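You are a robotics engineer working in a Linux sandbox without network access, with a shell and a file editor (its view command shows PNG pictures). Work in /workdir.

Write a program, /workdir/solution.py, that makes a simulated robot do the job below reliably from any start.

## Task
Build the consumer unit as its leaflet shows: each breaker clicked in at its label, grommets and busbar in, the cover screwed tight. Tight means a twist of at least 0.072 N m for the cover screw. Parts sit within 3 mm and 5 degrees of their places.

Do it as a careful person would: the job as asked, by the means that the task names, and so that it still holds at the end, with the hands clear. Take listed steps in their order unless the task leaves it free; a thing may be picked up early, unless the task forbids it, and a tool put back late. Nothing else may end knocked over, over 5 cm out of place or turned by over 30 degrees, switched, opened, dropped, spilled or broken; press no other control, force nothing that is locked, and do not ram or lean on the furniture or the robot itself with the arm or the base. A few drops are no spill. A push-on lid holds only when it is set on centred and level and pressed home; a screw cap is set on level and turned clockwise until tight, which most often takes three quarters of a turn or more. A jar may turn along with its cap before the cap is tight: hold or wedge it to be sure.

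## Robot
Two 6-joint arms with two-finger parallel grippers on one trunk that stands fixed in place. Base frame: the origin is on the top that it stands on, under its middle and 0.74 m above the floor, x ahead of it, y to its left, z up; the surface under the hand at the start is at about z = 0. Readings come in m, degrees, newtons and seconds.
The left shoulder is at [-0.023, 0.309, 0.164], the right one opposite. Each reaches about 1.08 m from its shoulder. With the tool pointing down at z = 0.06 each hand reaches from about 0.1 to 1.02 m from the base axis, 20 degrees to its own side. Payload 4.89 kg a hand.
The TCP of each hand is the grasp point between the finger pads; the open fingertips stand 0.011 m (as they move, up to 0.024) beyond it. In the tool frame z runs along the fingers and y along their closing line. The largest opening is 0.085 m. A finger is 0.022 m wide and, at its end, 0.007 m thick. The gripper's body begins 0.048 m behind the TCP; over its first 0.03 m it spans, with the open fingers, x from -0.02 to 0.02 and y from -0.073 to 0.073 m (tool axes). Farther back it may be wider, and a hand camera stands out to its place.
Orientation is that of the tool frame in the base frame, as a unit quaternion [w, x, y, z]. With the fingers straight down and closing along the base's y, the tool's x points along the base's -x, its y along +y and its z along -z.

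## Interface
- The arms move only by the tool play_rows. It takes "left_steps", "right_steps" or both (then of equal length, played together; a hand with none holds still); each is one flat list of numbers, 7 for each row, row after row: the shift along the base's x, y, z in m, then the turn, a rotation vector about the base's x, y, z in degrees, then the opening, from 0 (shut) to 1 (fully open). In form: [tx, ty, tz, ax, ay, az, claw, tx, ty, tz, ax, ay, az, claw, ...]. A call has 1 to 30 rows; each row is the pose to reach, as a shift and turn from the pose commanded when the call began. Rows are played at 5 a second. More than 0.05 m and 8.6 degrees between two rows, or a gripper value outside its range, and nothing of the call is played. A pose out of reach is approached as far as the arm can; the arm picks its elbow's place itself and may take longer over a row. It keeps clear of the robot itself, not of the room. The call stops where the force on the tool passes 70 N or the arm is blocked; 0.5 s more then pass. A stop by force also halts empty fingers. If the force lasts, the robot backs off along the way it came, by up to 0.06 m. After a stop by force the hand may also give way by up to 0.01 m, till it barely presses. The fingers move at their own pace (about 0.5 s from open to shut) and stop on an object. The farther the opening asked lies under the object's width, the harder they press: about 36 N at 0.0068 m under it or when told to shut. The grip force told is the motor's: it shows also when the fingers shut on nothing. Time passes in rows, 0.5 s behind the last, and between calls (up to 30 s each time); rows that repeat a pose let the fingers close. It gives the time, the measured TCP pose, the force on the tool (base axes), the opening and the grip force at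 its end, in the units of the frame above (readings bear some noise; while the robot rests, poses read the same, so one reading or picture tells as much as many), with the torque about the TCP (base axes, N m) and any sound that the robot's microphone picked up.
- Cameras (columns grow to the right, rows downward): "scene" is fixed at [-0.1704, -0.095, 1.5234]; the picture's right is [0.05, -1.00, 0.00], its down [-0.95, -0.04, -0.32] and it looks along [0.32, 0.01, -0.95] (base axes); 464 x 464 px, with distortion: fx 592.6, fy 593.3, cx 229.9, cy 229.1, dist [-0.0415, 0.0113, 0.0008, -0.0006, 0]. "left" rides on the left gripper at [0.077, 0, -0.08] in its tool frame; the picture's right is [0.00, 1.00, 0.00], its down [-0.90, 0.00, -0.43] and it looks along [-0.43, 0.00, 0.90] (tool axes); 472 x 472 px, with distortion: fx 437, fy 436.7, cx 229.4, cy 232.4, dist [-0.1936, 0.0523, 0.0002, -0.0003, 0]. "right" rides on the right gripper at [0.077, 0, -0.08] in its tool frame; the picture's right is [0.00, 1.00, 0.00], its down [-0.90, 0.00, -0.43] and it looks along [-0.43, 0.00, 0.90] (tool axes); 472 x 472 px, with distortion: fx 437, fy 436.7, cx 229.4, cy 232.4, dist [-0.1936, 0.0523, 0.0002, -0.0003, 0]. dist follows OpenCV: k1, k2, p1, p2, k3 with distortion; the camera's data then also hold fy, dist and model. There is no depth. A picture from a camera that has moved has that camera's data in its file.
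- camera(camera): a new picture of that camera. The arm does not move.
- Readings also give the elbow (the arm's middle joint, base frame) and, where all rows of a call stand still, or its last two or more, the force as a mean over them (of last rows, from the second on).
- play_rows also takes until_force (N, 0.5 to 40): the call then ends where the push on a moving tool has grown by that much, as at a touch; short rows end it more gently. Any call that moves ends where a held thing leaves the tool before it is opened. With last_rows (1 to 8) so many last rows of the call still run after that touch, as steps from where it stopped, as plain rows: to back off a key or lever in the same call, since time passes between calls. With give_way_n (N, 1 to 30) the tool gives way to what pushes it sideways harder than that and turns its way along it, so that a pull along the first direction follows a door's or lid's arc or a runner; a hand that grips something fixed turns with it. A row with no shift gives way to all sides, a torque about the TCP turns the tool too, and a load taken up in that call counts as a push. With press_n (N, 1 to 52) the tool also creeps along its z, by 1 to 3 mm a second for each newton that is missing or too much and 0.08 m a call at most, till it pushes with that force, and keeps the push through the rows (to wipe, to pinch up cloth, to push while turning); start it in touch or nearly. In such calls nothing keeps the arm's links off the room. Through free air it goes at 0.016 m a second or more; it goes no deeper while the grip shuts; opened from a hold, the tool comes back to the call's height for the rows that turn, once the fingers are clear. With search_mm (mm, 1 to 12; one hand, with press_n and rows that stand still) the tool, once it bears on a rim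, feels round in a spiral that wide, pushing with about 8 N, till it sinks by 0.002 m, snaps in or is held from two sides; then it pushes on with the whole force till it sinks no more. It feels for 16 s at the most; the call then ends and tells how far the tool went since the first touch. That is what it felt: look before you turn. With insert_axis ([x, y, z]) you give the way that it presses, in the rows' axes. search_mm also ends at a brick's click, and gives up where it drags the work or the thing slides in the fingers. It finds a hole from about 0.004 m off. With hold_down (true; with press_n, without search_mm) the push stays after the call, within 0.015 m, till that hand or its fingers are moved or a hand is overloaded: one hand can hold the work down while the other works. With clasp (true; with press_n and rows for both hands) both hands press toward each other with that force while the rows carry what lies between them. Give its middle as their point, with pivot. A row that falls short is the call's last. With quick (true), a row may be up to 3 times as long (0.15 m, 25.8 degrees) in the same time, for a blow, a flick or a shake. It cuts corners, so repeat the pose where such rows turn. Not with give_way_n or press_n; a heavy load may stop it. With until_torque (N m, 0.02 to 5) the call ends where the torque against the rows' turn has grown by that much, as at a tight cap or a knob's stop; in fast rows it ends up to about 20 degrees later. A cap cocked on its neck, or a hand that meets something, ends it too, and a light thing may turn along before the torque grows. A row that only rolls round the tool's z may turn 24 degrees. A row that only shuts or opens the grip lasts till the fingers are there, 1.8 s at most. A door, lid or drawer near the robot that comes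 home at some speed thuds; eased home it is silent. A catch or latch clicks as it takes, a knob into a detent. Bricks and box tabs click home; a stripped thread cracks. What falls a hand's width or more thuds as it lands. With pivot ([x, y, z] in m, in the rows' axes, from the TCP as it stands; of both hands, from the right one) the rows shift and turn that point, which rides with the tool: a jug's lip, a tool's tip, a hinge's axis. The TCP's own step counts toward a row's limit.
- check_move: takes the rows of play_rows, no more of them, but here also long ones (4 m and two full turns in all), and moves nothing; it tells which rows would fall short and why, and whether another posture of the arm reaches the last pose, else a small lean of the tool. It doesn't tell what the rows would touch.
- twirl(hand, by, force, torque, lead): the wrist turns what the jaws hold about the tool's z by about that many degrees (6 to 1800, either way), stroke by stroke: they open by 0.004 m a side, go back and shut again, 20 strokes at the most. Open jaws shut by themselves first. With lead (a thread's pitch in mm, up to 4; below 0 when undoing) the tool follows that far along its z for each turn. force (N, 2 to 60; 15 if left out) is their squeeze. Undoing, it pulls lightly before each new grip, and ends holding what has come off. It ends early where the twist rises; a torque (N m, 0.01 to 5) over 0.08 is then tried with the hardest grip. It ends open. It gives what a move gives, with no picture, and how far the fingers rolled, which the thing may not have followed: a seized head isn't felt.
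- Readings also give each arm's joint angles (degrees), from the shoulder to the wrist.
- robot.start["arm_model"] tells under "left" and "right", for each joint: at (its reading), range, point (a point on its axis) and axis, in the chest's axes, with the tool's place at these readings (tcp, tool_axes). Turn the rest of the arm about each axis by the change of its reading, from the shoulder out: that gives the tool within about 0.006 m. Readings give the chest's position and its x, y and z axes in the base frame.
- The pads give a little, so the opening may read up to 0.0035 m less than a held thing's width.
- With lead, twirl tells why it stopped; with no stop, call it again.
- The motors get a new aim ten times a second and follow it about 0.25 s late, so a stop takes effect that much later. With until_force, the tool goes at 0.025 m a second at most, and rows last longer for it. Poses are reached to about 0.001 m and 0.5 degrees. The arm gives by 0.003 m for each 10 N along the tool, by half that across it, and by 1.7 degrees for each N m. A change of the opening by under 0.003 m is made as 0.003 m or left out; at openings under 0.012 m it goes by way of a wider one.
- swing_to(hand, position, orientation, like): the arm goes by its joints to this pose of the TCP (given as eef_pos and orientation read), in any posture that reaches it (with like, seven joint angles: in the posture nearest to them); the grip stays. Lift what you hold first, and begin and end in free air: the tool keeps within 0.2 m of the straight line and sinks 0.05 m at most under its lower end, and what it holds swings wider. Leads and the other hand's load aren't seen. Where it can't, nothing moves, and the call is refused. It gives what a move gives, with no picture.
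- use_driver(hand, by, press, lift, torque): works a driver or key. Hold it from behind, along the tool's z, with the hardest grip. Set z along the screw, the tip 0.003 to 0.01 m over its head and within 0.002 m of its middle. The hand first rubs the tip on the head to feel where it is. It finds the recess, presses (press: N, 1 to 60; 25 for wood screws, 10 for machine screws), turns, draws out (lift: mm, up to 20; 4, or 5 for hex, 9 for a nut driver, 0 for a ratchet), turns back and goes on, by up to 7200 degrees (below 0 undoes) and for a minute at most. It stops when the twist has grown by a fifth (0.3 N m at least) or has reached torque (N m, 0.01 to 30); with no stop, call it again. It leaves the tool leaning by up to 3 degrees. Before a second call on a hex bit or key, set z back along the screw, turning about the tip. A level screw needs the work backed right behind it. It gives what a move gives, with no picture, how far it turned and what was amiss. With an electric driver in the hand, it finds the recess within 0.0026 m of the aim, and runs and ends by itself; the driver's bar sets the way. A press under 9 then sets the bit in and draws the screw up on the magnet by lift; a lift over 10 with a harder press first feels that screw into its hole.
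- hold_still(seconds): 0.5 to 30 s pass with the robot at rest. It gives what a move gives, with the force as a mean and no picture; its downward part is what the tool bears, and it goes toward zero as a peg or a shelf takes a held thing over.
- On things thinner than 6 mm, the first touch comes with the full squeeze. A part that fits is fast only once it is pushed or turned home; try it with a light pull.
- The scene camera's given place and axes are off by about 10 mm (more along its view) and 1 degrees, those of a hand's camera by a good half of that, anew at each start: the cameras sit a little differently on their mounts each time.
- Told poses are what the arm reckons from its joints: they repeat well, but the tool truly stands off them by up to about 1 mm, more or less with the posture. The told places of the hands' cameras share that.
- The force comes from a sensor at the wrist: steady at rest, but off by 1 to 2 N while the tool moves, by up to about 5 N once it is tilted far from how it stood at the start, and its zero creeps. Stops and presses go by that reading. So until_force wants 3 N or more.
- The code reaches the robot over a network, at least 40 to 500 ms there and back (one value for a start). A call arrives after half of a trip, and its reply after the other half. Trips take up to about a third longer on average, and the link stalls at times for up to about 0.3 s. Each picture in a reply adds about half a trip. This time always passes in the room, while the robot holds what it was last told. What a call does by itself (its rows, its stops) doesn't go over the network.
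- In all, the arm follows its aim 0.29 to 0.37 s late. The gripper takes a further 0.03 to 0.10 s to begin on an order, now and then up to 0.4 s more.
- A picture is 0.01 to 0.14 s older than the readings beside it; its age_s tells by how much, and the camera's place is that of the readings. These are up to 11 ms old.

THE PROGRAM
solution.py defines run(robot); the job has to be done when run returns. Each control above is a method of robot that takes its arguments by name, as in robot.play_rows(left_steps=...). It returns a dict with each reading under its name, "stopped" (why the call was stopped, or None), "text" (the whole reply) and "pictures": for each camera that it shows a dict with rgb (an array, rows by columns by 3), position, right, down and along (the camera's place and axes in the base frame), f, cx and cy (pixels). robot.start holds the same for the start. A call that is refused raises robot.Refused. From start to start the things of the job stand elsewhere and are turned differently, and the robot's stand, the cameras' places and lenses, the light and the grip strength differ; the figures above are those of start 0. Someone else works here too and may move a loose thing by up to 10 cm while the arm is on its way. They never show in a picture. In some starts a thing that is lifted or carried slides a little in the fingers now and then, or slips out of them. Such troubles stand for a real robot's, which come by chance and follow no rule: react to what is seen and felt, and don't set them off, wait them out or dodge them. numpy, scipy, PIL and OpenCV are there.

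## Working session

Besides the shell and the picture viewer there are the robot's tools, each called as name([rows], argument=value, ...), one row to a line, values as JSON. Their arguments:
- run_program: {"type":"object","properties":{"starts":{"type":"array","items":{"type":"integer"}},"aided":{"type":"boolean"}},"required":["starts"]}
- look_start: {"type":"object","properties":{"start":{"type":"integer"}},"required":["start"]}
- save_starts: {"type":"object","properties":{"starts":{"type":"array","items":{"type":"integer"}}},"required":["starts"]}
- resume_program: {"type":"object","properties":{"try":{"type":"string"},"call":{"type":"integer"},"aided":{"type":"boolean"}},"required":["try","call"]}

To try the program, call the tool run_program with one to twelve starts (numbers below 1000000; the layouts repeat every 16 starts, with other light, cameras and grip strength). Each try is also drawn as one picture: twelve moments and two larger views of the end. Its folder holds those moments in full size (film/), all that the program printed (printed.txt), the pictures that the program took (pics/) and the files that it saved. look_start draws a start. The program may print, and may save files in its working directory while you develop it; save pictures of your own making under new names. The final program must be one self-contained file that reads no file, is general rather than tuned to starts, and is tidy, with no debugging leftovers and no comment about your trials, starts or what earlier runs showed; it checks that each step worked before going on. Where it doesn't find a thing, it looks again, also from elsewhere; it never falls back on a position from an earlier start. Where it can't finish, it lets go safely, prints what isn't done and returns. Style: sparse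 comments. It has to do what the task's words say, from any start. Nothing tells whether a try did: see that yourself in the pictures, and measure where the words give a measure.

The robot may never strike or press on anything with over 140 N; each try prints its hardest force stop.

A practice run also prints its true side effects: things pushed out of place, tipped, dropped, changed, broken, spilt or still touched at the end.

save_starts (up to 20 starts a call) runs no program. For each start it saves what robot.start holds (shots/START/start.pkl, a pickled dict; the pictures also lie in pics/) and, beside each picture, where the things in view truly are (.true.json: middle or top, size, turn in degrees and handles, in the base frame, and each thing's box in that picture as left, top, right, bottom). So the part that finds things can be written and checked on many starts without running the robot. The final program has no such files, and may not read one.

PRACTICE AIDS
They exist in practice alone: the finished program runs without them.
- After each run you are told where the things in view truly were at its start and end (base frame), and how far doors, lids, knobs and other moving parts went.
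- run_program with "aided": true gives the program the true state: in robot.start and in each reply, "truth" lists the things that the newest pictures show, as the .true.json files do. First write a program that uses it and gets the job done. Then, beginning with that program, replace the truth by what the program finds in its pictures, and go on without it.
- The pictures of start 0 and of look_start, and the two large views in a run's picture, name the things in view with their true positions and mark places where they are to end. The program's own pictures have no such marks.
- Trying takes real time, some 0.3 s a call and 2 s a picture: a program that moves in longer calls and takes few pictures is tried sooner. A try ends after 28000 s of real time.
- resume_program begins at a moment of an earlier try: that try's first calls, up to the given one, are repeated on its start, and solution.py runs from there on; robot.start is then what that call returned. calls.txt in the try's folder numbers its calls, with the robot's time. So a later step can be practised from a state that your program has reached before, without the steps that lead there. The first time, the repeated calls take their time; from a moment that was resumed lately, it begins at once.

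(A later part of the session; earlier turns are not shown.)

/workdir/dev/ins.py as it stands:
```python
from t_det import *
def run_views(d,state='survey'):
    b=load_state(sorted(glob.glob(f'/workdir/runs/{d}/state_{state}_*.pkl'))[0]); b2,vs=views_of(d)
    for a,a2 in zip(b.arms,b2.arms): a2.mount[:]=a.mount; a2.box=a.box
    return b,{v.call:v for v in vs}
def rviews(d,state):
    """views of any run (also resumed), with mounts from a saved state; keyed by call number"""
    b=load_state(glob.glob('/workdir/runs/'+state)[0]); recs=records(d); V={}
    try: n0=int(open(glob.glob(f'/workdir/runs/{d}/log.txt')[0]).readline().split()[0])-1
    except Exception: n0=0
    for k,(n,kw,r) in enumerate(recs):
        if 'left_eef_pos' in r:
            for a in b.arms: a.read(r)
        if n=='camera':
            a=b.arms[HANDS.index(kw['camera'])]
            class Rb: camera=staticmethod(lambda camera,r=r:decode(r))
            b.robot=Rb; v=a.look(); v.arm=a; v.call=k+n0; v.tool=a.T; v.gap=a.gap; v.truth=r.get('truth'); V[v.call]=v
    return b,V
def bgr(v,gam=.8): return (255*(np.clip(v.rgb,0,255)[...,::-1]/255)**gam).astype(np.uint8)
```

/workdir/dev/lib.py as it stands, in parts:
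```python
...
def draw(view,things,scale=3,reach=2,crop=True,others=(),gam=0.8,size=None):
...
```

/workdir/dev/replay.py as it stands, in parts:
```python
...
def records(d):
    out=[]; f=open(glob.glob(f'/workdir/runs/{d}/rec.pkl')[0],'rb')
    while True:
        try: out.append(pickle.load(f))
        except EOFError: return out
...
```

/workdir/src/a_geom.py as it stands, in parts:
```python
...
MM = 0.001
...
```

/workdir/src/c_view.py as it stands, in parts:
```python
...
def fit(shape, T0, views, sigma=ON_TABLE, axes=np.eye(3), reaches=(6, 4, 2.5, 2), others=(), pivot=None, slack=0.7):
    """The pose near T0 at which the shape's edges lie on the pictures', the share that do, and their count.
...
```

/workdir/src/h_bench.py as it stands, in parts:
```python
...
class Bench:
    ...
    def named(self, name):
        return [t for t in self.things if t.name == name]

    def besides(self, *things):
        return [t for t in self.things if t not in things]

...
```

View /workdir/v/a.png

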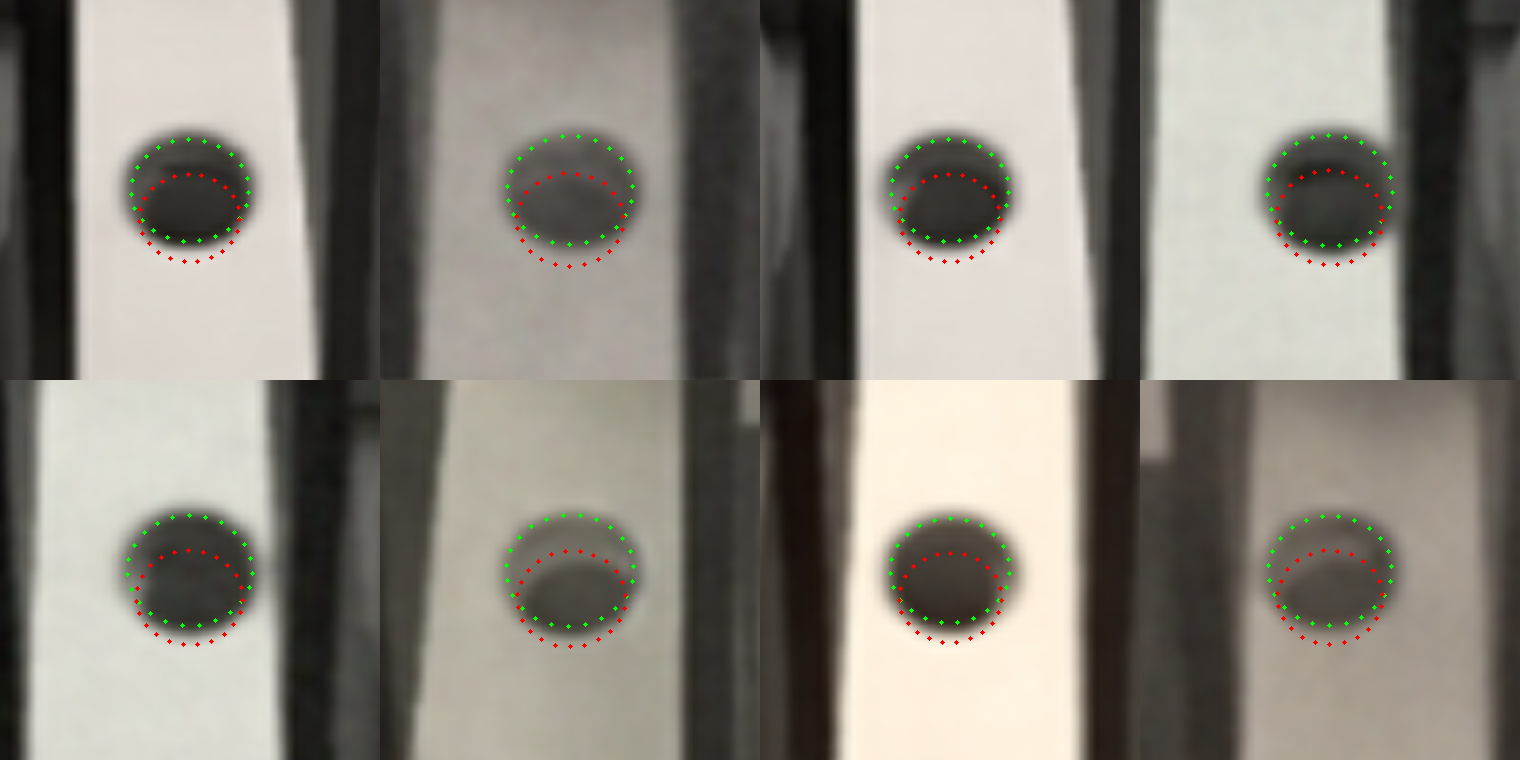

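```bash
cd /workdir/runs; awk '$1>=105 && $1<=268' 022_start1/notes.txt | grep -v -E "firm| box " | cut -c1-120; echo; awk '($1>=75 && $1<=84)||($1>=115 && $1<=150)||($1>=228 && $1<=246)' 022_start0/notes.txt | grep -v -E "firm| box " | cut -c1-120;  awk '($1>=328 && $1<=346)' 022_start1/notes.txt
```

```text
107 locate main switch 0.75 [2.23, 0.44, 0.13] 0.18
110 locate main switch 0.65 [-0.1, -0.42, -0.23] 0.24
110 down [-0.34, 0.97, -0.28] 0.46
111 gap 0.0467 0.0455
114 in hand 0.62 [0.27, 0.78, -0.03] [-0.07, 0.17, -0.25]
116 set [0.18, 0.08, -0.06]
118 plan main switch left False -0.2 0.87
122 locate main switch 0.69 [0.5, -3.1, -1.0] 0.49
125 locate main switch 0.59 [0.14, 1.45, 0.21] 0.16
125 down [-0.09, -1.76, 0.09] 0.39
126 gap 0.0448 0.0442
129 in hand 0.71 [-0.89, -0.47, 0.12] [0.21, 0.06, 0.16]
131 set [0.12, -0.1, 0.51]
133 plan main switch right True 0.28 1.0
136 locate main switch 0.69 [-0.21, 0.33, -0.05] 0.21
139 locate main switch 0.62 [-0.18, -0.17, 0.41] 0.13
139 down [0.21, 0.56, -0.27] 0.17
140 gap 0.0448 0.0442
143 in hand 0.66 [-0.04, 0.37, 0.03] [0.13, 0.27, 0.31]
146 touch [0.13, -0.0, 1.41] [0.2, 0.7, -0.5]
148 press [-0.37, -0.0, 0.11] [0.2, 0.9, 3.0] snap
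151 seated 0.57 276.0 [0.1, -0.17, -0.71] 0.29
151 == 5 earth leakage breaker 339 263
151 plan earth leakage breaker left False -0.6 1.0
155 locate earth leakage breaker 0.72 [1.46, -1.87, -0.41] 0.35
158 locate earth leakage breaker 0.14 [0.06, -0.93, 0.04] 0.56
158 TROUBLE the earth leakage breaker has moved
165 gone hob breaker 0.25 91.0
165 search 3 ['hob breaker'] [0.07, -0.21, 0.02] [1.0, -0.0, -0.0]
171 gone socket breaker 0.33 220.0
171 search 6 ['socket breaker'] [0.07, -0.21, 0.02] [1.0, -0.0, -0.0]
201 search 14 [] [0.07, -0.21, 0.02] [1.0, -0.0, -0.0]
201 plan earth leakage breaker left False -0.25 0.7
205 locate earth leakage breaker 0.73 [-0.34, 1.2, -0.51] 0.35
208 locate earth leakage breaker 0.67 [-0.77, 0.12, -0.17] 0.31
208 down [1.43, 0.01, 0.46] 0.37
209 gap 0.0448 0.0442
212 in hand 0.62 [-3.3, 1.1, 3.9] [0.2, -4.0, 0.2]
214 set [0.56, -0.6, 1.33]
216 plan earth leakage breaker left True 0.36 1.0
218 locate earth leakage breaker 0.69 [1.34, -2.16, 0.02] 0.25
221 locate earth leakage breaker 0.64 [-0.4, 0.8, 0.13] 0.36
221 down [0.5, -1.22, 0.04] 0.73
222 gap 0.0448 0.0442
226 in hand 0.68 [1.4, 1.75, 0.47] [-0.36, -0.14, -0.55]
229 touch [-0.46, -0.13, 1.15] [-0.7, -1.0, -1.7]
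231 press [-0.56, -0.23, -0.35] [-4.2, -1.3, 0.6] snap
234 seated 0.65 283.6 [-0.14, 0.0, -0.1] 0.56
234 == 6 oven breaker 525 366
234 plan oven breaker right True 0.45 1.0
239 locate oven breaker 0.71 [1.54, -0.85, 0.02] 0.21
242 locate oven breaker 0.65 [-0.07, 0.13, 0.35] 0.24
242 down [-0.08, -0.04, -0.07] 0.29
243 gap 0.0448 0.0442
244 TROUBLE the oven breaker slipped from the fingers
251 gone hob breaker 0.34 407.0
251 search 3 [] [0.25, -0.31, 0.04] [-0.0, -0.0, 1.0]
251 plan oven breaker right True 0.45 1.0
253 locate oven breaker 0.69 [0.53, -0.05, 0.0] 0.13
256 locate oven breaker 0.66 [-0.02, -0.21, 0.29] 0.12
256 down [0.83, -0.22, 0.28] 0.0974
257 gap 0.0448 0.0442
260 in hand 0.65 [-0.38, 1.4, -0.19] [-0.12, -0.03, 0.22]
263 touch [-0.3, -0.34, 1.33] [0.0, 0.4, 0.2]
265 press [0.1, -0.24, 0.23] [-0.4, 0.0, 2.5] snap
268 seated 0.64 116.8 [-0.23, -0.06, -0.43] 0.26
268 == 7 hob breaker 592 397
268 plan hob breaker right True 0.49 1.0

77 in hand 0.64 [1.01, -1.12, 0.15] [0.2, 0.04, -0.25]
79 touch [-0.2, -0.4, 27.7] [0.2, -0.2, 1.5]
81 search [0.45, -0.95, -0.13] [0.0, 0.1, 1.4]
83 press [0.45, -1.25, -0.23] [-1.6, 1.1, 6.3] 
116 set [0.23, 0.01, 1.12]
118 plan main switch right False -0.34 0.71
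120 locate main switch 0.65 [-0.77, -0.12, -0.58] 0.48
122 TROUBLE something is in the way of the main switch
129 search 3 [] [0.54, -0.44, 0.02] [1.0, -0.0, -0.0]
129 plan main switch right False -0.3 0.71
132 locate main switch 0.72 [0.18, 0.4, 0.25] 0.25
135 locate main switch 0.62 [-0.58, 0.11, -0.15] 0.25
135 down [-0.25, -0.35, -0.2] 0.32
136 gap 0.0449 0.0442
140 in hand 0.65 [1.2, 0.17, 0.39] [0.02, -0.05, -0.09]
142 set [0.6, 0.07, 0.52]
144 plan main switch right True 0.3 1.0
146 locate main switch 0.65 [0.79, -0.1, -0.34] 0.29
149 locate main switch 0.6 [-0.15, 0.04, 0.28] 0.18
149 down [0.4, -0.25, 0.05] 0.22
150 gap 0.0449 0.0442
230 seated 0.6 144.8 [-0.27, -0.15, -0.63] 0.74
230 == 8 socket breaker 565 361
230 plan socket breaker right True 0.47 1.0
232 locate socket breaker 0.37 [-2.36, 1.51, -0.14] 1.04
232 TROUBLE the socket breaker has moved
239 search 3 [] [0.36, -0.32, 0.04] [0.0, -0.0, 1.0]
239 plan socket breaker right True 0.47 1.0
241 locate socket breaker 0.73 [-0.29, -0.02, -0.03] 0.13
244 locate socket breaker 0.65 [0.06, 0.09, 0.57] 0.11
244 down [-0.22, 0.02, -0.08] 0.25
245 gap 0.0449 0.0442
328 gap 0.0448 0.0442
331    firm 0.68 slid 0.68 170.8 [0.31, 0.56, 0.62]
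331 in hand 0.68 [0.39, 0.61, 0.25] [-0.12, 0.32, 0.5]
331 box 0.69 130.0 [0.11, 1.59, -0.09]
334 touch [-0.1, 0.2, 4.3] [-0.2, -0.4, 0.3]
336 search [1.0, 0.4, 4.3] [-0.1, 0.2, -0.4]
338    firm 0.45 slid 0.68 169.8 [-0.6, -0.17, 2.9]
338 in hand 0.68 [-0.6, -0.17, 2.9] [0.16, -0.23, 0.1]
338 box 0.71 130.0 [0.08, 1.58, -0.01]
341 touch [0.41, 0.01, 1.4] [0.0, 0.1, 0.2]
343 press [0.01, -0.29, 0.3] [-0.5, -0.2, 2.9] snap
346 box 0.71 194.4 [0.22, 1.67, -0.39]
346 seated 0.65 117.6 [0.25, -0.1, 0.05] 0.37
346 == 11 blanking piece 743 471
346 plan blanking piece right True 0.42 1.0
```

```bash
cd /workdir/dev; cat > t_v5.py <<'EOF'
from ins import *
b,V=rviews('022_start1','022_start1/state_05*'); ims=[]
print(sorted(V))
vs=[V[c] for c in V if 245<=c<=251]
t=b.named('hob breaker')[0]; print(t.T.round(3)); 
T,sc,n=fit(t.shape,t.T,vs,reaches=(4,3,2),others=b.besides(t)); print(sc,n,(T-t.T)[:3,3]/MM)
for v in vs: ims.append(draw(v,[(t.shape,t.T)],others=b.besides(t),size=400)); print(v.call,v.arm.name,fit(t.shape,t.T,[v],reaches=(4,3,2),others=b.besides(t))[1:],fit(t.shape,t.T,[v],reaches=(8,4,3,2),others=b.besides(t))[1:])
b,V=rviews('022_start0','022_start0/state_07*')
t=b.named('socket breaker')[0]; print(t.T.round(3)); ims.append(draw(V[232],[(t.shape,t.T)],others=b.besides(t),size=400))
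cv2.imwrite('/workdir/v/a.png',np.hstack(ims))
EOF
python3 t_v5.py
```

```text
[4, 6, 8, 10, 12, 14, 16, 18, 20, 22, 24, 26, 28, 30, 34, 36, 38, 40, 42, 44, 46, 48, 50, 52, 54, 57, 60, 64, 71, 74, 77, 81, 88, 90, 93, 97, 104, 107, 110, 114, 122, 125, 129, 136, 139, 143, 151, 155, 158, 161, 163, 165, 167, 169, 171, 173, 175, 177, 179, 181, 183, 186, 188, 191, 193, 195, 197, 199, 201, 205, 208, 212, 218, 221, 226, 234, 239, 242, 247, 249, 251, 253, 256, 260, 268, 271, 274, 278, 286, 289, 292, 296, 304, 307, 310, 314, 322, 324, 327, 331, 338, 346, 349, 352, 357, 366, 368, 371, 376, 385, 388, 391, 395, 404, 406, 408, 411, 414, 425, 427, 429, 431, 433, 436, 439, 450, 513]
[[-0.107  0.994 -0.008  0.35 ]
 [-0.994 -0.107  0.    -0.192]
 [-0.001  0.008  1.     0.   ]
 [ 0.     0.     0.     1.   ]]
0.340217687365901 407.0 [-1.19692737 -0.45948381  0.10067575]
247 right (np.float64(0.38863283067194193), np.float64(175.0)) (np.float64(0.4185371141090442), np.float64(124.4))
249 right (np.float64(0.29728748275778977), np.float64(107.2)) (np.float64(0.7549750486229158), np.float64(103.80000000000001))
251 right (np.float64(0.34365003535107985), np.float64(125.0)) (np.float64(0.7471708575241838), np.float64(119.0))
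[[ 0.137  0.991  0.002  0.372]
 [-0.991  0.137  0.    -0.321]
 [-0.    -0.002  1.     0.   ]
 [ 0.     0.     0.     1.   ]]
```

View /workdir/v/a.png

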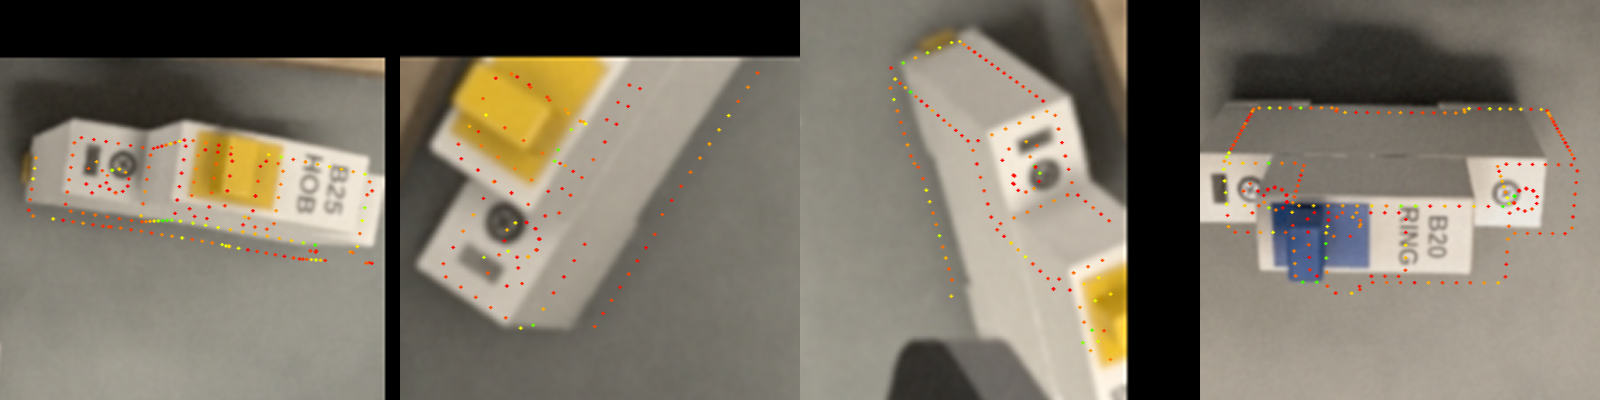

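```bash
cd /workdir/dev; cat > t_v6.py <<'EOF'
from ins import *
for n,kw,r in records('022_start12'):
    if n=='use_driver': print(kw); print(r['text']); print({k:v for k,v in r.items() if k not in('text','truth') and not k.startswith('left')}); break
EOF
python3 t_v6.py; tail -32 ../runs/022_start12/log.txt | cut -c1-260
```

```text
{'hand': 'right', 'by': 5400, 'press': 10, 'lift': 4, 'torque': 0.1}
clock: 979.8
left_eef_pos: [-0.106, 0.2488, 0.584]
left_orientation: [0.001, 0.764, 0.645, 0.0]
left_ft_force: [0.8, -0.2, -0.4]
left_moment: [0.05, 0.1, -0.02]
left_finger_gap: 0.0189
left_gripper_force: 0.1
left_joint angles: [100.1, -25.0, 0.0, 70.1, 45.1, 90.1, 0.3]
left_elbow: [0.085, 0.5979, 0.549]
right_eef_pos: [0.3545, -0.1189, 0.2947]
right_orientation: [0.002, 0.694, 0.72, -0.001]
right_ft_force: [0.4, 0.1, -6.0]
right_moment: [-0.03, 0.04, 0.11]
right_finger_gap: 0.0421
right_gripper_force: 35.4
right_joint angles: [27.2, -12.3, 0.0, 108.5, 96.3, 90.3, 115.1]
right_elbow: [-0.0231, -0.455, 0.579]
chest position: [0.0001, -0.0, 0.1641]
chest axes: [[1.0, 0.0, -0.0001], [0.0, 1.0, 0.0], [0.0001, 0.0, 1.0]]
heard: click
turned: 0.0
stopped: the twist has grown
{'stopped': 'the twist has grown', 'clock': 979.8, 'right_eef_pos': [0.3545, -0.1189, 0.2947], 'right_orientation': [0.002, 0.694, 0.72, -0.001], 'right_ft_force': [0.4, 0.1, -6.0], 'right_moment': [-0.03, 0.04, 0.11], 'right_finger_gap': 0.0421, 'right_gripper_force': 35.4, 'right_joint angles': [27.2, -12.3, 0.0, 108.5, 96.3, 90.3, 115.1], 'right_elbow': [-0.0231, -0.455, 0.579], 'chest position': [0.0001, -0.0, 0.1641], 'chest axes': [[1.0, 0.0, -0.0001], [0.0, 1.0, 0.0], [0.0001, 0.0, 1.0]], 'heard': 'click', 'turned': 0.0, 'pictures': {}}
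430 924.0 play_rows left 3 {} [0.3546, 0.1094, 0.1068] [-0.3, 2.4, 2.1] 0.0189 
431 925.8 play_rows left 5 {} [0.354, 0.1874, 0.1211] [-0.3, 1.7, 2.3] 0.0189 
432 925.8 camera left 0 {'camera': 'left'}    taken
433 931.7 play_rows left 22 {} [-0.0628, 0.1421, 0.4921] [0.8, -0.4, -0.5] 0.0189 
434 933.4 play_rows left 5 {} [-0.1059, 0.2491, 0.584] [0.6, -0.4, -0.4] 0.0189 
435 938.7 play_rows right 22 {} [0.4552, -0.1886, 0.3465] [0.7, 0.9, 0.0] 0.0665 
436 940.4 play_rows right 5 {} [0.5226, -0.3054, 0.2932] [0.7, 0.4, 0.0] 0.0665 
437 940.4 camera right 0 {'camera': 'right'}    taken
438 942.0 play_rows right 3 {} [0.5231, -0.3038, 0.2735] [0.5, 0.1, 0.3] 0.0665 
439 945.5 play_rows right 14 {'until_force': 6} [0.5223, -0.3045, 0.2131] [0.8, 0.1, 0.6] 0.0665 
440 945.5 camera right 0 {'camera': 'right'}    taken
441 947.2 play_rows right 3 {} [0.5224, -0.3045, 0.2136] [0.7, 0.3, 3.1] 0.0421 
442 949.4 play_rows right 7 {} [0.5224, -0.3048, 0.3207] [0.5, 0.1, -3.3] 0.0421 
443 951.9 play_rows right 8 {} [0.3555, -0.1185, 0.3338] [0.7, 0.1, -3.3] 0.0421 
444 951.9 camera right 0 {'camera': 'right'}    taken
445 954.0 play_rows right 6 {'until_force': 5} [0.3554, -0.1182, 0.3113] [1.0, 0.8, -2.6] 0.0421 
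446 979.8 use_driver right 0 {'hand': 'right', 'by': 5400, 'press': 10, 'lift': 4, 'torque': 0.1} [0.3545, -0.1189, 0.2947] [0.4, 0.1, -6.0] 0.0421 heard: click | turned: 0.0 | stopped: the twist has grown
447 981.4 play_rows right 4 {} [0.3545, -0.1186, 0.3075] [0.7, 0.4, -3.5] 0.0421 
448 982.7 play_rows right 3 {} [0.3564, -0.1184, 0.3334] [0.8, 0.1, -3.4] 0.0421 
449 985.0 play_rows right 7 {} [0.3544, 0.0892, 0.3342] [0.9, 0.1, -2.9] 0.0421 
450 985.0 camera right 0 {'camera': 'right'}    taken
451 987.2 play_rows right 6 {'until_force': 5} [0.3545, 0.0893, 0.3118] [0.2, 0.2, -2.7] 0.0421 
452 1013.4 use_driver right 0 {'hand': 'right', 'by': 5400, 'press': 10, 'lift': 4, 'torque': 0.1} [0.3537, 0.0888, 0.2944] [1.1, 0.7, -5.7] 0.0421 heard: click | turned: 0.0 | stopped: the twist has grown
453 1015.0 play_rows right 4 {} [0.3538, 0.089, 0.3076] [0.6, 0.3, -3.6] 0.0421 
454 1016.3 play_rows right 3 {} [0.3545, 0.0889, 0.3338] [0.8, 0.2, -3.4] 0.0421 
455 1019.7 play_rows right 13 {} [0.5222, -0.3054, 0.3203] [0.7, 0.9, -2.6] 0.0421 
456 1019.7 camera right 0 {'camera': 'right'}    taken
457 1025.5 play_rows right 24 {'until_force': 5} [0.5233, -0.3056, 0.2134] [0.6, 0.7, -2.1] 0.0421 stopped in row 24 (right hand): the force on the tool changed by as much as was asked; the commanded pose now lies on the row's line, as far along as the tool go
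458 1027.0 play_rows right 3 {} [0.5233, -0.3056, 0.2134] [0.4, 0.5, 0.4] 0.0665 
459 1028.7 play_rows right 5 {} [0.5228, -0.3054, 0.2936] [0.6, 0.4, -0.5] 0.0665 
460 1034.0 play_rows right 22 {} [-0.0481, -0.1524, 0.5516] [1.0, 0.4, 0.2] 0.0665 
461 1035.7 play_rows right 5 {} [-0.1058, -0.2482, 0.5844] [0.8, 0.5, 0.0] 0.0665 
```

```bash
cd /workdir/dev; cat > t_v6.py <<'EOF'
from ins import *
for k,(n,kw,r) in enumerate(records('022_start12')):
    if 442<=k<=455 and 'right_moment' in r: print(k,n,r['right_moment'],r['right_ft_force'],r['right_eef_pos'])
EOF
python3 t_v6.py; sed -n '/^def calibrate/,$p' ../src/e_find.py; sed -n '/^def line/,/^def /p' ../src/a_geom.py; grep -n "DRIVER" -A4 ../src/b_shapes.py
```

```text
442 play_rows [-0.06, 0.06, -0.02] [0.5, 0.1, -3.3] [0.5224, -0.3048, 0.3207]
443 play_rows [-0.03, 0.06, 0.0] [0.7, 0.1, -3.3] [0.3555, -0.1185, 0.3338]
445 play_rows [-0.12, 0.12, -0.02] [1.0, 0.8, -2.6] [0.3554, -0.1182, 0.3113]
446 use_driver [-0.03, 0.04, 0.11] [0.4, 0.1, -6.0] [0.3545, -0.1189, 0.2947]
447 play_rows [-0.06, 0.07, -0.01] [0.7, 0.4, -3.5] [0.3545, -0.1186, 0.3075]
448 play_rows [-0.04, 0.09, -0.03] [0.8, 0.1, -3.4] [0.3564, -0.1184, 0.3334]
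449 play_rows [-0.03, 0.12, -0.03] [0.9, 0.1, -2.9] [0.3544, 0.0892, 0.3342]
451 play_rows [-0.06, 0.01, -0.02] [0.2, 0.2, -2.7] [0.3545, 0.0893, 0.3118]
452 use_driver [-0.1, 0.09, 0.08] [1.1, 0.7, -5.7] [0.3537, 0.0888, 0.2944]
453 play_rows [-0.08, 0.08, -0.03] [0.6, 0.3, -3.6] [0.3538, 0.089, 0.3076]
454 play_rows [-0.04, 0.08, -0.02] [0.8, 0.2, -3.4] [0.3545, 0.0889, 0.3338]
455 play_rows [-0.15, 0.08, -0.01] [0.7, 0.9, -2.6] [0.5222, -0.3054, 0.3203]
def calibrate(mount, T, views):
    """Fits the box and the hand camera's true place together; mount is changed in place."""
    mount[:] = np.eye(4)
    pinned = []
    for view in views:
        place, score, _ = spot_box(view, T[:3, 3], 0.02, turn(rz(heading(T[:3, 0]))), 2)
        if score > 0.5:
            pinned.append((place, Edges(BASE, place, view).pin(place)))
    if len(pinned) < 3:
        return T, 0.0
    yaw = heading(sum(place[:3, 0] for place, _ in pinned))
    pinned = [e for place, e in pinned if place[:3, 0] @ rz(yaw)[:, 0] > 0]
    T = T0 = pose(T[:3, 3] * [1, 1, 0], rz(yaw))
    x, sigma = np.zeros(12), np.r_[spread((30, 30, 0.5), (0.2, 0.2, 10)), spread((5, 5, 9), (0.6, 0.6, 0.6))]
    for reach in (100, 20, 4, 3, 2):
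        seen = pinned if reach > 10 else [Edges(BASE, T, v).search(T, reach) for v in views]
        for width in (0.8, 0.55, 0.4):
            H, b = np.diag(sigma ** -2.0), -x / sigma ** 2
            for e in seen:
                miss, w, P, slope = e.match(T, width * reach)
                J = np.c_[twist_rows(P, slope, T[:3, 3], np.eye(3)),
                          -twist_rows(P, slope, e.view.T[:3, 3], e.view.told[:3, :3])]
                H += J.T @ (J * w[:, None])
                b += J.T @ (miss * w)
            x = x + np.linalg.solve(H, b)
            T, mount[:] = nudge(T0, x[:6], T0[:3, 3], np.eye(3)), pose(x[6:9], from_rotvec(x[9:]))
    return T, sorted(e.match(T, 1.6)[1].sum() / max(e.weight.sum(), 1) for e in seen)[1]
def line(A, B, step=0.02, angle=6.0):
    d, a = apart(A, B)
    n = max(1, math.ceil(max(d / step, a / angle)))
    return [blend(A, B, (k + 1) / n) for k in range(n)]


def unit(v):
161:DRIVER = Shape([rod("steel", 0, 0, 3.2, (0, 90)), rod("black", 0, 0, 12, (90, 114)), box("red", 3.9, (-31, 20), (98.3, 106)),
162-                box("black", 21.1, 12.8, (126, 191)), box("yellow", 19.8, 19.8, (114, 219.2)),
163-                patch("black", 5.1, 1, 219.2), patch("black", 1, 5.1, 219.2)], 3)
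164-LEAFLET = Shape([box("white", 210.5, (0, 312), (-3, 0))], 10)
165-LEAFLET_BULK = Shape([box("white", 213, (-5, 318), (-190, 0))], 1000)
```

```bash
cd /workdir; sed -n '1,/^def calibrate/p' src/e_find.py
```

```text
# ---------------------------------------------------------------- searching the table

CELL, BINS = 0.002, 12


def unveiled(view, things):
    """Which pixels show none of these things."""
    coarse = view.size // 4 + 1
    rays, eye = view.rays(np.indices(coarse).reshape(2, -1).T * 4.0), view.T[:3, 3]
    ground = eye + rays * (eye[2] / np.maximum(-rays[:, 2:], 0.1))
    free = in_sight(eye, ground, things).reshape(coarse)
    free = cv2.erode(free.astype(np.uint8), np.ones((3, 3), np.uint8))
    u, v = ((np.arange(n) + 2) // 4 for n in view.size)
    return free[np.ix_(u.clip(0, coarse[0] - 1), v.clip(0, coarse[1] - 1))].T > 0


def edge_rays(view, free):
    """The picture's edge points as pairs of rays, a step apart along the edge, and their strengths."""
    gx, gy = (cv2.Sobel(view.rgb, cv2.CV_32F, *d) / 8 for d in ((1, 0), (0, 1)))
    xx, yy, xy = (gx * gx).sum(2), (gy * gy).sum(2), (gx * gy).sum(2)
    size = np.sqrt(xx + yy)
    v, u = np.nonzero((size > 1.5 * view.grain) & free)
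    angle = np.arctan2(2 * xy[v, u], (xx - yy)[v, u]) / 2
    uv, normal = np.c_[u, v].astype(float), np.c_[np.cos(angle), np.sin(angle)]
    a, c = (ndimage.map_coordinates(size, (uv + s * normal).T[::-1], order=1) for s in (-1, 1))
    b = size[v, u]
    peak = (b >= a) & (b > c) & ((uv > 1) & (uv < view.size - 2)).all(1)
    uv = (uv + normal * (0.5 * (a - c) / np.where(peak, a - 2 * b + c, -1))[:, None])[peak]
    strength = (b ** 2 / (b ** 2 + (3 * view.grain) ** 2))[peak]
    return view.rays(uv), view.rays(uv + normal[peak, ::-1] * [-1, 1]), strength


class Survey:
    """Edges of many pictures, laid on level planes: at their own height they agree."""

    def __init__(self, views, low, high):
        self.views, self.low = views, np.array(low, float)
        self.size = np.ceil((np.array(high) - low) / CELL).astype(int)
        self.free = [unveiled(v, v.hides) for v in views]
        self.forget([])

    def forget(self, known):
        """Leaves out the edges that these things account for."""
        self.bare = [free & unveiled(v, known) for v, free in zip(self.views, self.free)]
        self.rays, self.levels = [edge_rays(v, bare) for v, bare in zip(self.views, self.bare)], {}

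    def grid(self, every, z):
        coarse = self.size // every + 1
        return np.c_[self.low + np.indices(coarse).reshape(2, -1).T * every * CELL, np.full(coarse.prod(), z)], coarse

    def spread_out(self, values, coarse, every):
        warp = np.array([[every, 0, 0], [0, every, 0]], float)
        return cv2.warpAffine(values.reshape(coarse).astype(np.float32), warp, tuple(map(int, self.size[::-1])),
                              borderMode=cv2.BORDER_REPLICATE)

    def cover(self, z):
        """How many pictures show each cell of this level."""
        (grid, coarse), count = self.grid(6, z), 0
        for view, free in zip(self.views, self.free):
            uv = view.project(grid)
            u, v = np.clip(uv, 0, view.size - 1).astype(int).T
            count = count + (free[v, u] & ((uv > 1) & (uv < view.size - 2)).all(1))
        return self.spread_out(count, coarse, 6)

    def level(self, z):
        z = round(z / 0.003) * 0.003
        if z not in self.levels:
            total = np.zeros((*self.size, BINS), np.float32)
            for view, (a, b, strength) in zip(self.views, self.rays):
                eye = view.T[:3, 3]
                p, q = (eye[:2] + r[:, :2] * ((z - eye[2]) / np.minimum(r[:, 2], -1e-3))[:, None] for r in (a, b))
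                cell = np.round((p - self.low) / CELL).astype(int)
                keep = ((cell >= 0) & (cell < self.size)).all(1) & (a[:, 2] < -0.4)
                if not keep.any():
                    continue
                bins = np.arctan2(*(q - p)[keep].T[::-1]) / np.pi * BINS
                first = cell[keep].min(0)
                i, j = (cell[keep] - first).T
                marks = np.zeros((i.max() + 1, j.max() + 1, BINS), np.float32)
                for k in (np.floor(bins), np.ceil(bins)):
                    np.maximum.at(marks, (i, j, k.astype(int) % BINS), strength[keep])
                marks = cv2.addWeighted(marks, 1 / 3, cv2.dilate(marks, np.ones((3, 3), np.uint8)), 2 / 3, 0)
                total[first[0]:first[0] + len(marks), first[1]:first[1] + marks.shape[1]] += marks
            total = np.ascontiguousarray(total.transpose(2, 0, 1)) / (np.maximum(self.cover(z), 1) + 0.7)
            self.levels[z] = (100 * np.clip(total - cv2.blur(total.mean(0), (9, 9)), 0, 1)).astype(np.uint8)
        return self.levels[z]

    def sweep(self, shape, rest, most, span=180, taken=()):
        """The likeliest poses of a shape that rests like this, with their shares of matching edges."""
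        centre = carry(rest, shape.centre) * [1, 1, 0]
        points, tangents = shape.outline(carry(inv(rest), centre + Z))
        P, along = carry(rest, points) - centre, tangents @ rest[:3, :3].T
        eyes = [carry(inv(rest), centre + rz(a) @ [0.3, 0, 1]) for a in range(45, 360, 90)]
        open_sky = sum(shape.cast(eye, points - eye)[0] > 1 - 0.8 * MM for eye in eyes)
        keep = np.flatnonzero((np.abs(along[:, 2]) < 0.9) & (open_sky >= 3) & (P[:, 2] < 0.085))
        keep = keep[np.unique(np.linspace(0, len(keep) - 1, 70).astype(int))]
        P, along = P[keep], along[keep]
        radius = np.hypot(P[:, 0], P[:, 1]).max()
        size = np.ptp(P, axis=0)
        slim = [1.1 * size[0], 0] if size[0] > 1.5 * size[1] and size[1] < 0.03 else None
        pad, (n, m) = int(radius / CELL) + 2, self.size
        maps = {z: np.pad(self.level(z), ((0, 0), (pad, pad), (pad, pad))) for z in set(P[:, 2].round(3))}
        best, yaws = np.zeros((n, m), np.uint16), np.zeros((n, m), np.float32)
        for yaw in np.linspace(-span, span, math.ceil(2 * span / min(10, math.degrees(0.004 / radius))) + 1):
            cells = np.round((P @ rz(yaw).T)[:, :2] / CELL).astype(int) + pad
            bins = np.round((np.arctan2(along[:, 1], along[:, 0]) + math.radians(yaw)) / np.pi * BINS).astype(int)
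            total = np.zeros((n, m), np.uint16)
            for z, k, (i, j) in zip(P[:, 2].round(3), bins % BINS, cells):
                total += maps[z][k, i:i + n, j:j + m]
            if slim:
                step = np.round(rz(yaw)[:2, :2] @ slim / CELL).astype(int)
                total = cv2.subtract(total, (np.roll(total, step, (0, 1)) + np.roll(total, -step, (0, 1))) // 3)
            yaws[total > best] = yaw
            best = np.maximum(best, total)
        for thing in taken:
            self.fill(best, carry(thing.T, thing.shape.corners), 0)
        found = []
        for _ in range(most):
            i, j = np.unravel_index(best.argmax(), best.shape)
            place = pose([*(self.low + CELL * np.array([i, j])), 0], rz(yaws[i, j]))
            found.append((best[i, j] / 100 / len(P), place @ pose(-centre) @ rest))
            cv2.circle(best, (int(j), int(i)), 5, 0, -1)
        return found

    def pick_out(self, wanted, known, least=0.55, hints=()):
        """The things that show best; wanted holds (name, shape, rests, how many), hints (name, pose)."""
        found, things = [], []
        for name, shape, rests, count in wanted:
            guesses = [T for rest in rests for _, T in self.sweep(shape, rest, count + 2, taken=known)]
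            for T in guesses + [T for hinted, T in hints if hinted == name]:
                T, score, seen = fit(shape, T, self.views, reaches=(5, 3, 2, 2), others=known)
                found.append((score * (seen > 25), count, Thing(name, shape, T)))
        for score, count, thing in sorted(found, key=lambda f: -f[0]):
            if score > least and sum(t.name == thing.name for t in things) < count and not overlaps(thing, things):
                things.append(thing)
        return things

    def specks(self, most):
        """Small, lone, glinting spots on the bare table, the plainest first."""
        grid, coarse = self.grid(1, 0.003)
        total, count = np.zeros((2, *coarse), np.float32)
        for view, bare in zip(self.views, self.bare):
            light = np.log(view.rgb.mean(2) + 8)
            busy = cv2.GaussianBlur(np.abs(light - cv2.GaussianBlur(light, (0, 0), 2.5)), (0, 0), 1.5)
            uv = view.project(grid).reshape(*coarse, 2).astype(np.float32)
            shown = cv2.remap(bare.astype(np.float32), uv, None, cv2.INTER_NEAREST)
            total += shown * np.sqrt(cv2.remap(busy, uv, None, cv2.INTER_LINEAR))
            count += shown
        busy = (total / (count + 0.1)) ** 2
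        ring = np.abs(np.hypot(*np.indices((21, 21)) - 10) - 8.5) < 1.5
        lone = cv2.GaussianBlur(busy, (0, 0), 2) - 0.6 * cv2.dilate(busy, ring.astype(np.uint8))
        lone[cv2.erode(count, np.ones((3, 3), np.uint8)) < 1] = 0
        found = []
        for _ in range(most):
            i, j = np.unravel_index(lone.argmax(), lone.shape)
            found.append((float(lone[i, j]), np.array([*(self.low + CELL * np.array([i, j])), 0.003])))
            cv2.circle(lone, (int(j), int(i)), 7, 0, -1)
        return found

    def fill(self, chart, points, value):
        cells = np.round((points[:, :2] - self.low) / CELL).astype(np.int32)[:, ::-1]
        cv2.fillConvexPoly(chart, cv2.convexHull(np.ascontiguousarray(cells)), value)

    def foreign(self, things):
        """Blocks around the coloured patches of the table that no known thing accounts for."""
        grid, coarse = self.grid(3, 0.01)
        seen, coloured = np.zeros((2, len(grid)))
        for view in self.views:
            free = view.sees(grid, things)
            if free.sum() > 100:
                colours = np.log(view.sample(view.project(grid[free]))[:, 0] + 8)
                hues = colours[:, [0, 2]] - colours[:, [1]]
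                seen[free] += 1
                coloured[free] += np.linalg.norm(hues - np.median(hues, 0), axis=1) > 0.2
        mask = (self.spread_out(coloured > 0.7 * seen, coarse, 3) > 0.5).astype(np.uint8)
        mask = cv2.morphologyEx(mask, cv2.MORPH_OPEN, np.ones((7, 7), np.uint8))
        blocks = []
        for outline in cv2.findContours(mask, cv2.RETR_EXTERNAL, cv2.CHAIN_APPROX_SIMPLE)[0]:
            middle, size, yaw = cv2.minAreaRect(np.ascontiguousarray(outline[..., ::-1]))
            a, b = np.array(size) * CELL / 2 / MM
            if min(a, b) > 16:
                shape = Shape([box("wood", a + 3, b + 3, (0, 25)), box("wood", a - 15, b - 15, (0, 85))], 1000)
                blocks.append(Thing("foreign", shape, pose([*(self.low + CELL * np.array(middle)), 0], rz(yaw))))
        return blocks


ROUGH = spread((20, 20, 10), (0.8, 0.8, 5))


def spot_box(view, around, reach, rest, span):
    """Where one picture, taken at its word, has the box."""
    guesses = Survey([view], around[:2] - reach - 0.15, around[:2] + reach + 0.15).sweep(BASE, rest, 3, span)
    fits = [fit(BASE, T @ turn(rz(a)), [view], ROUGH, reaches=(8, 6, 4, 3, 2, 2)) for _, T in guesses for a in (0, 180)]
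    return max(fits, key=lambda f: f[1] * f[2] ** 0.3)


def calibrate(mount, T, views):
```

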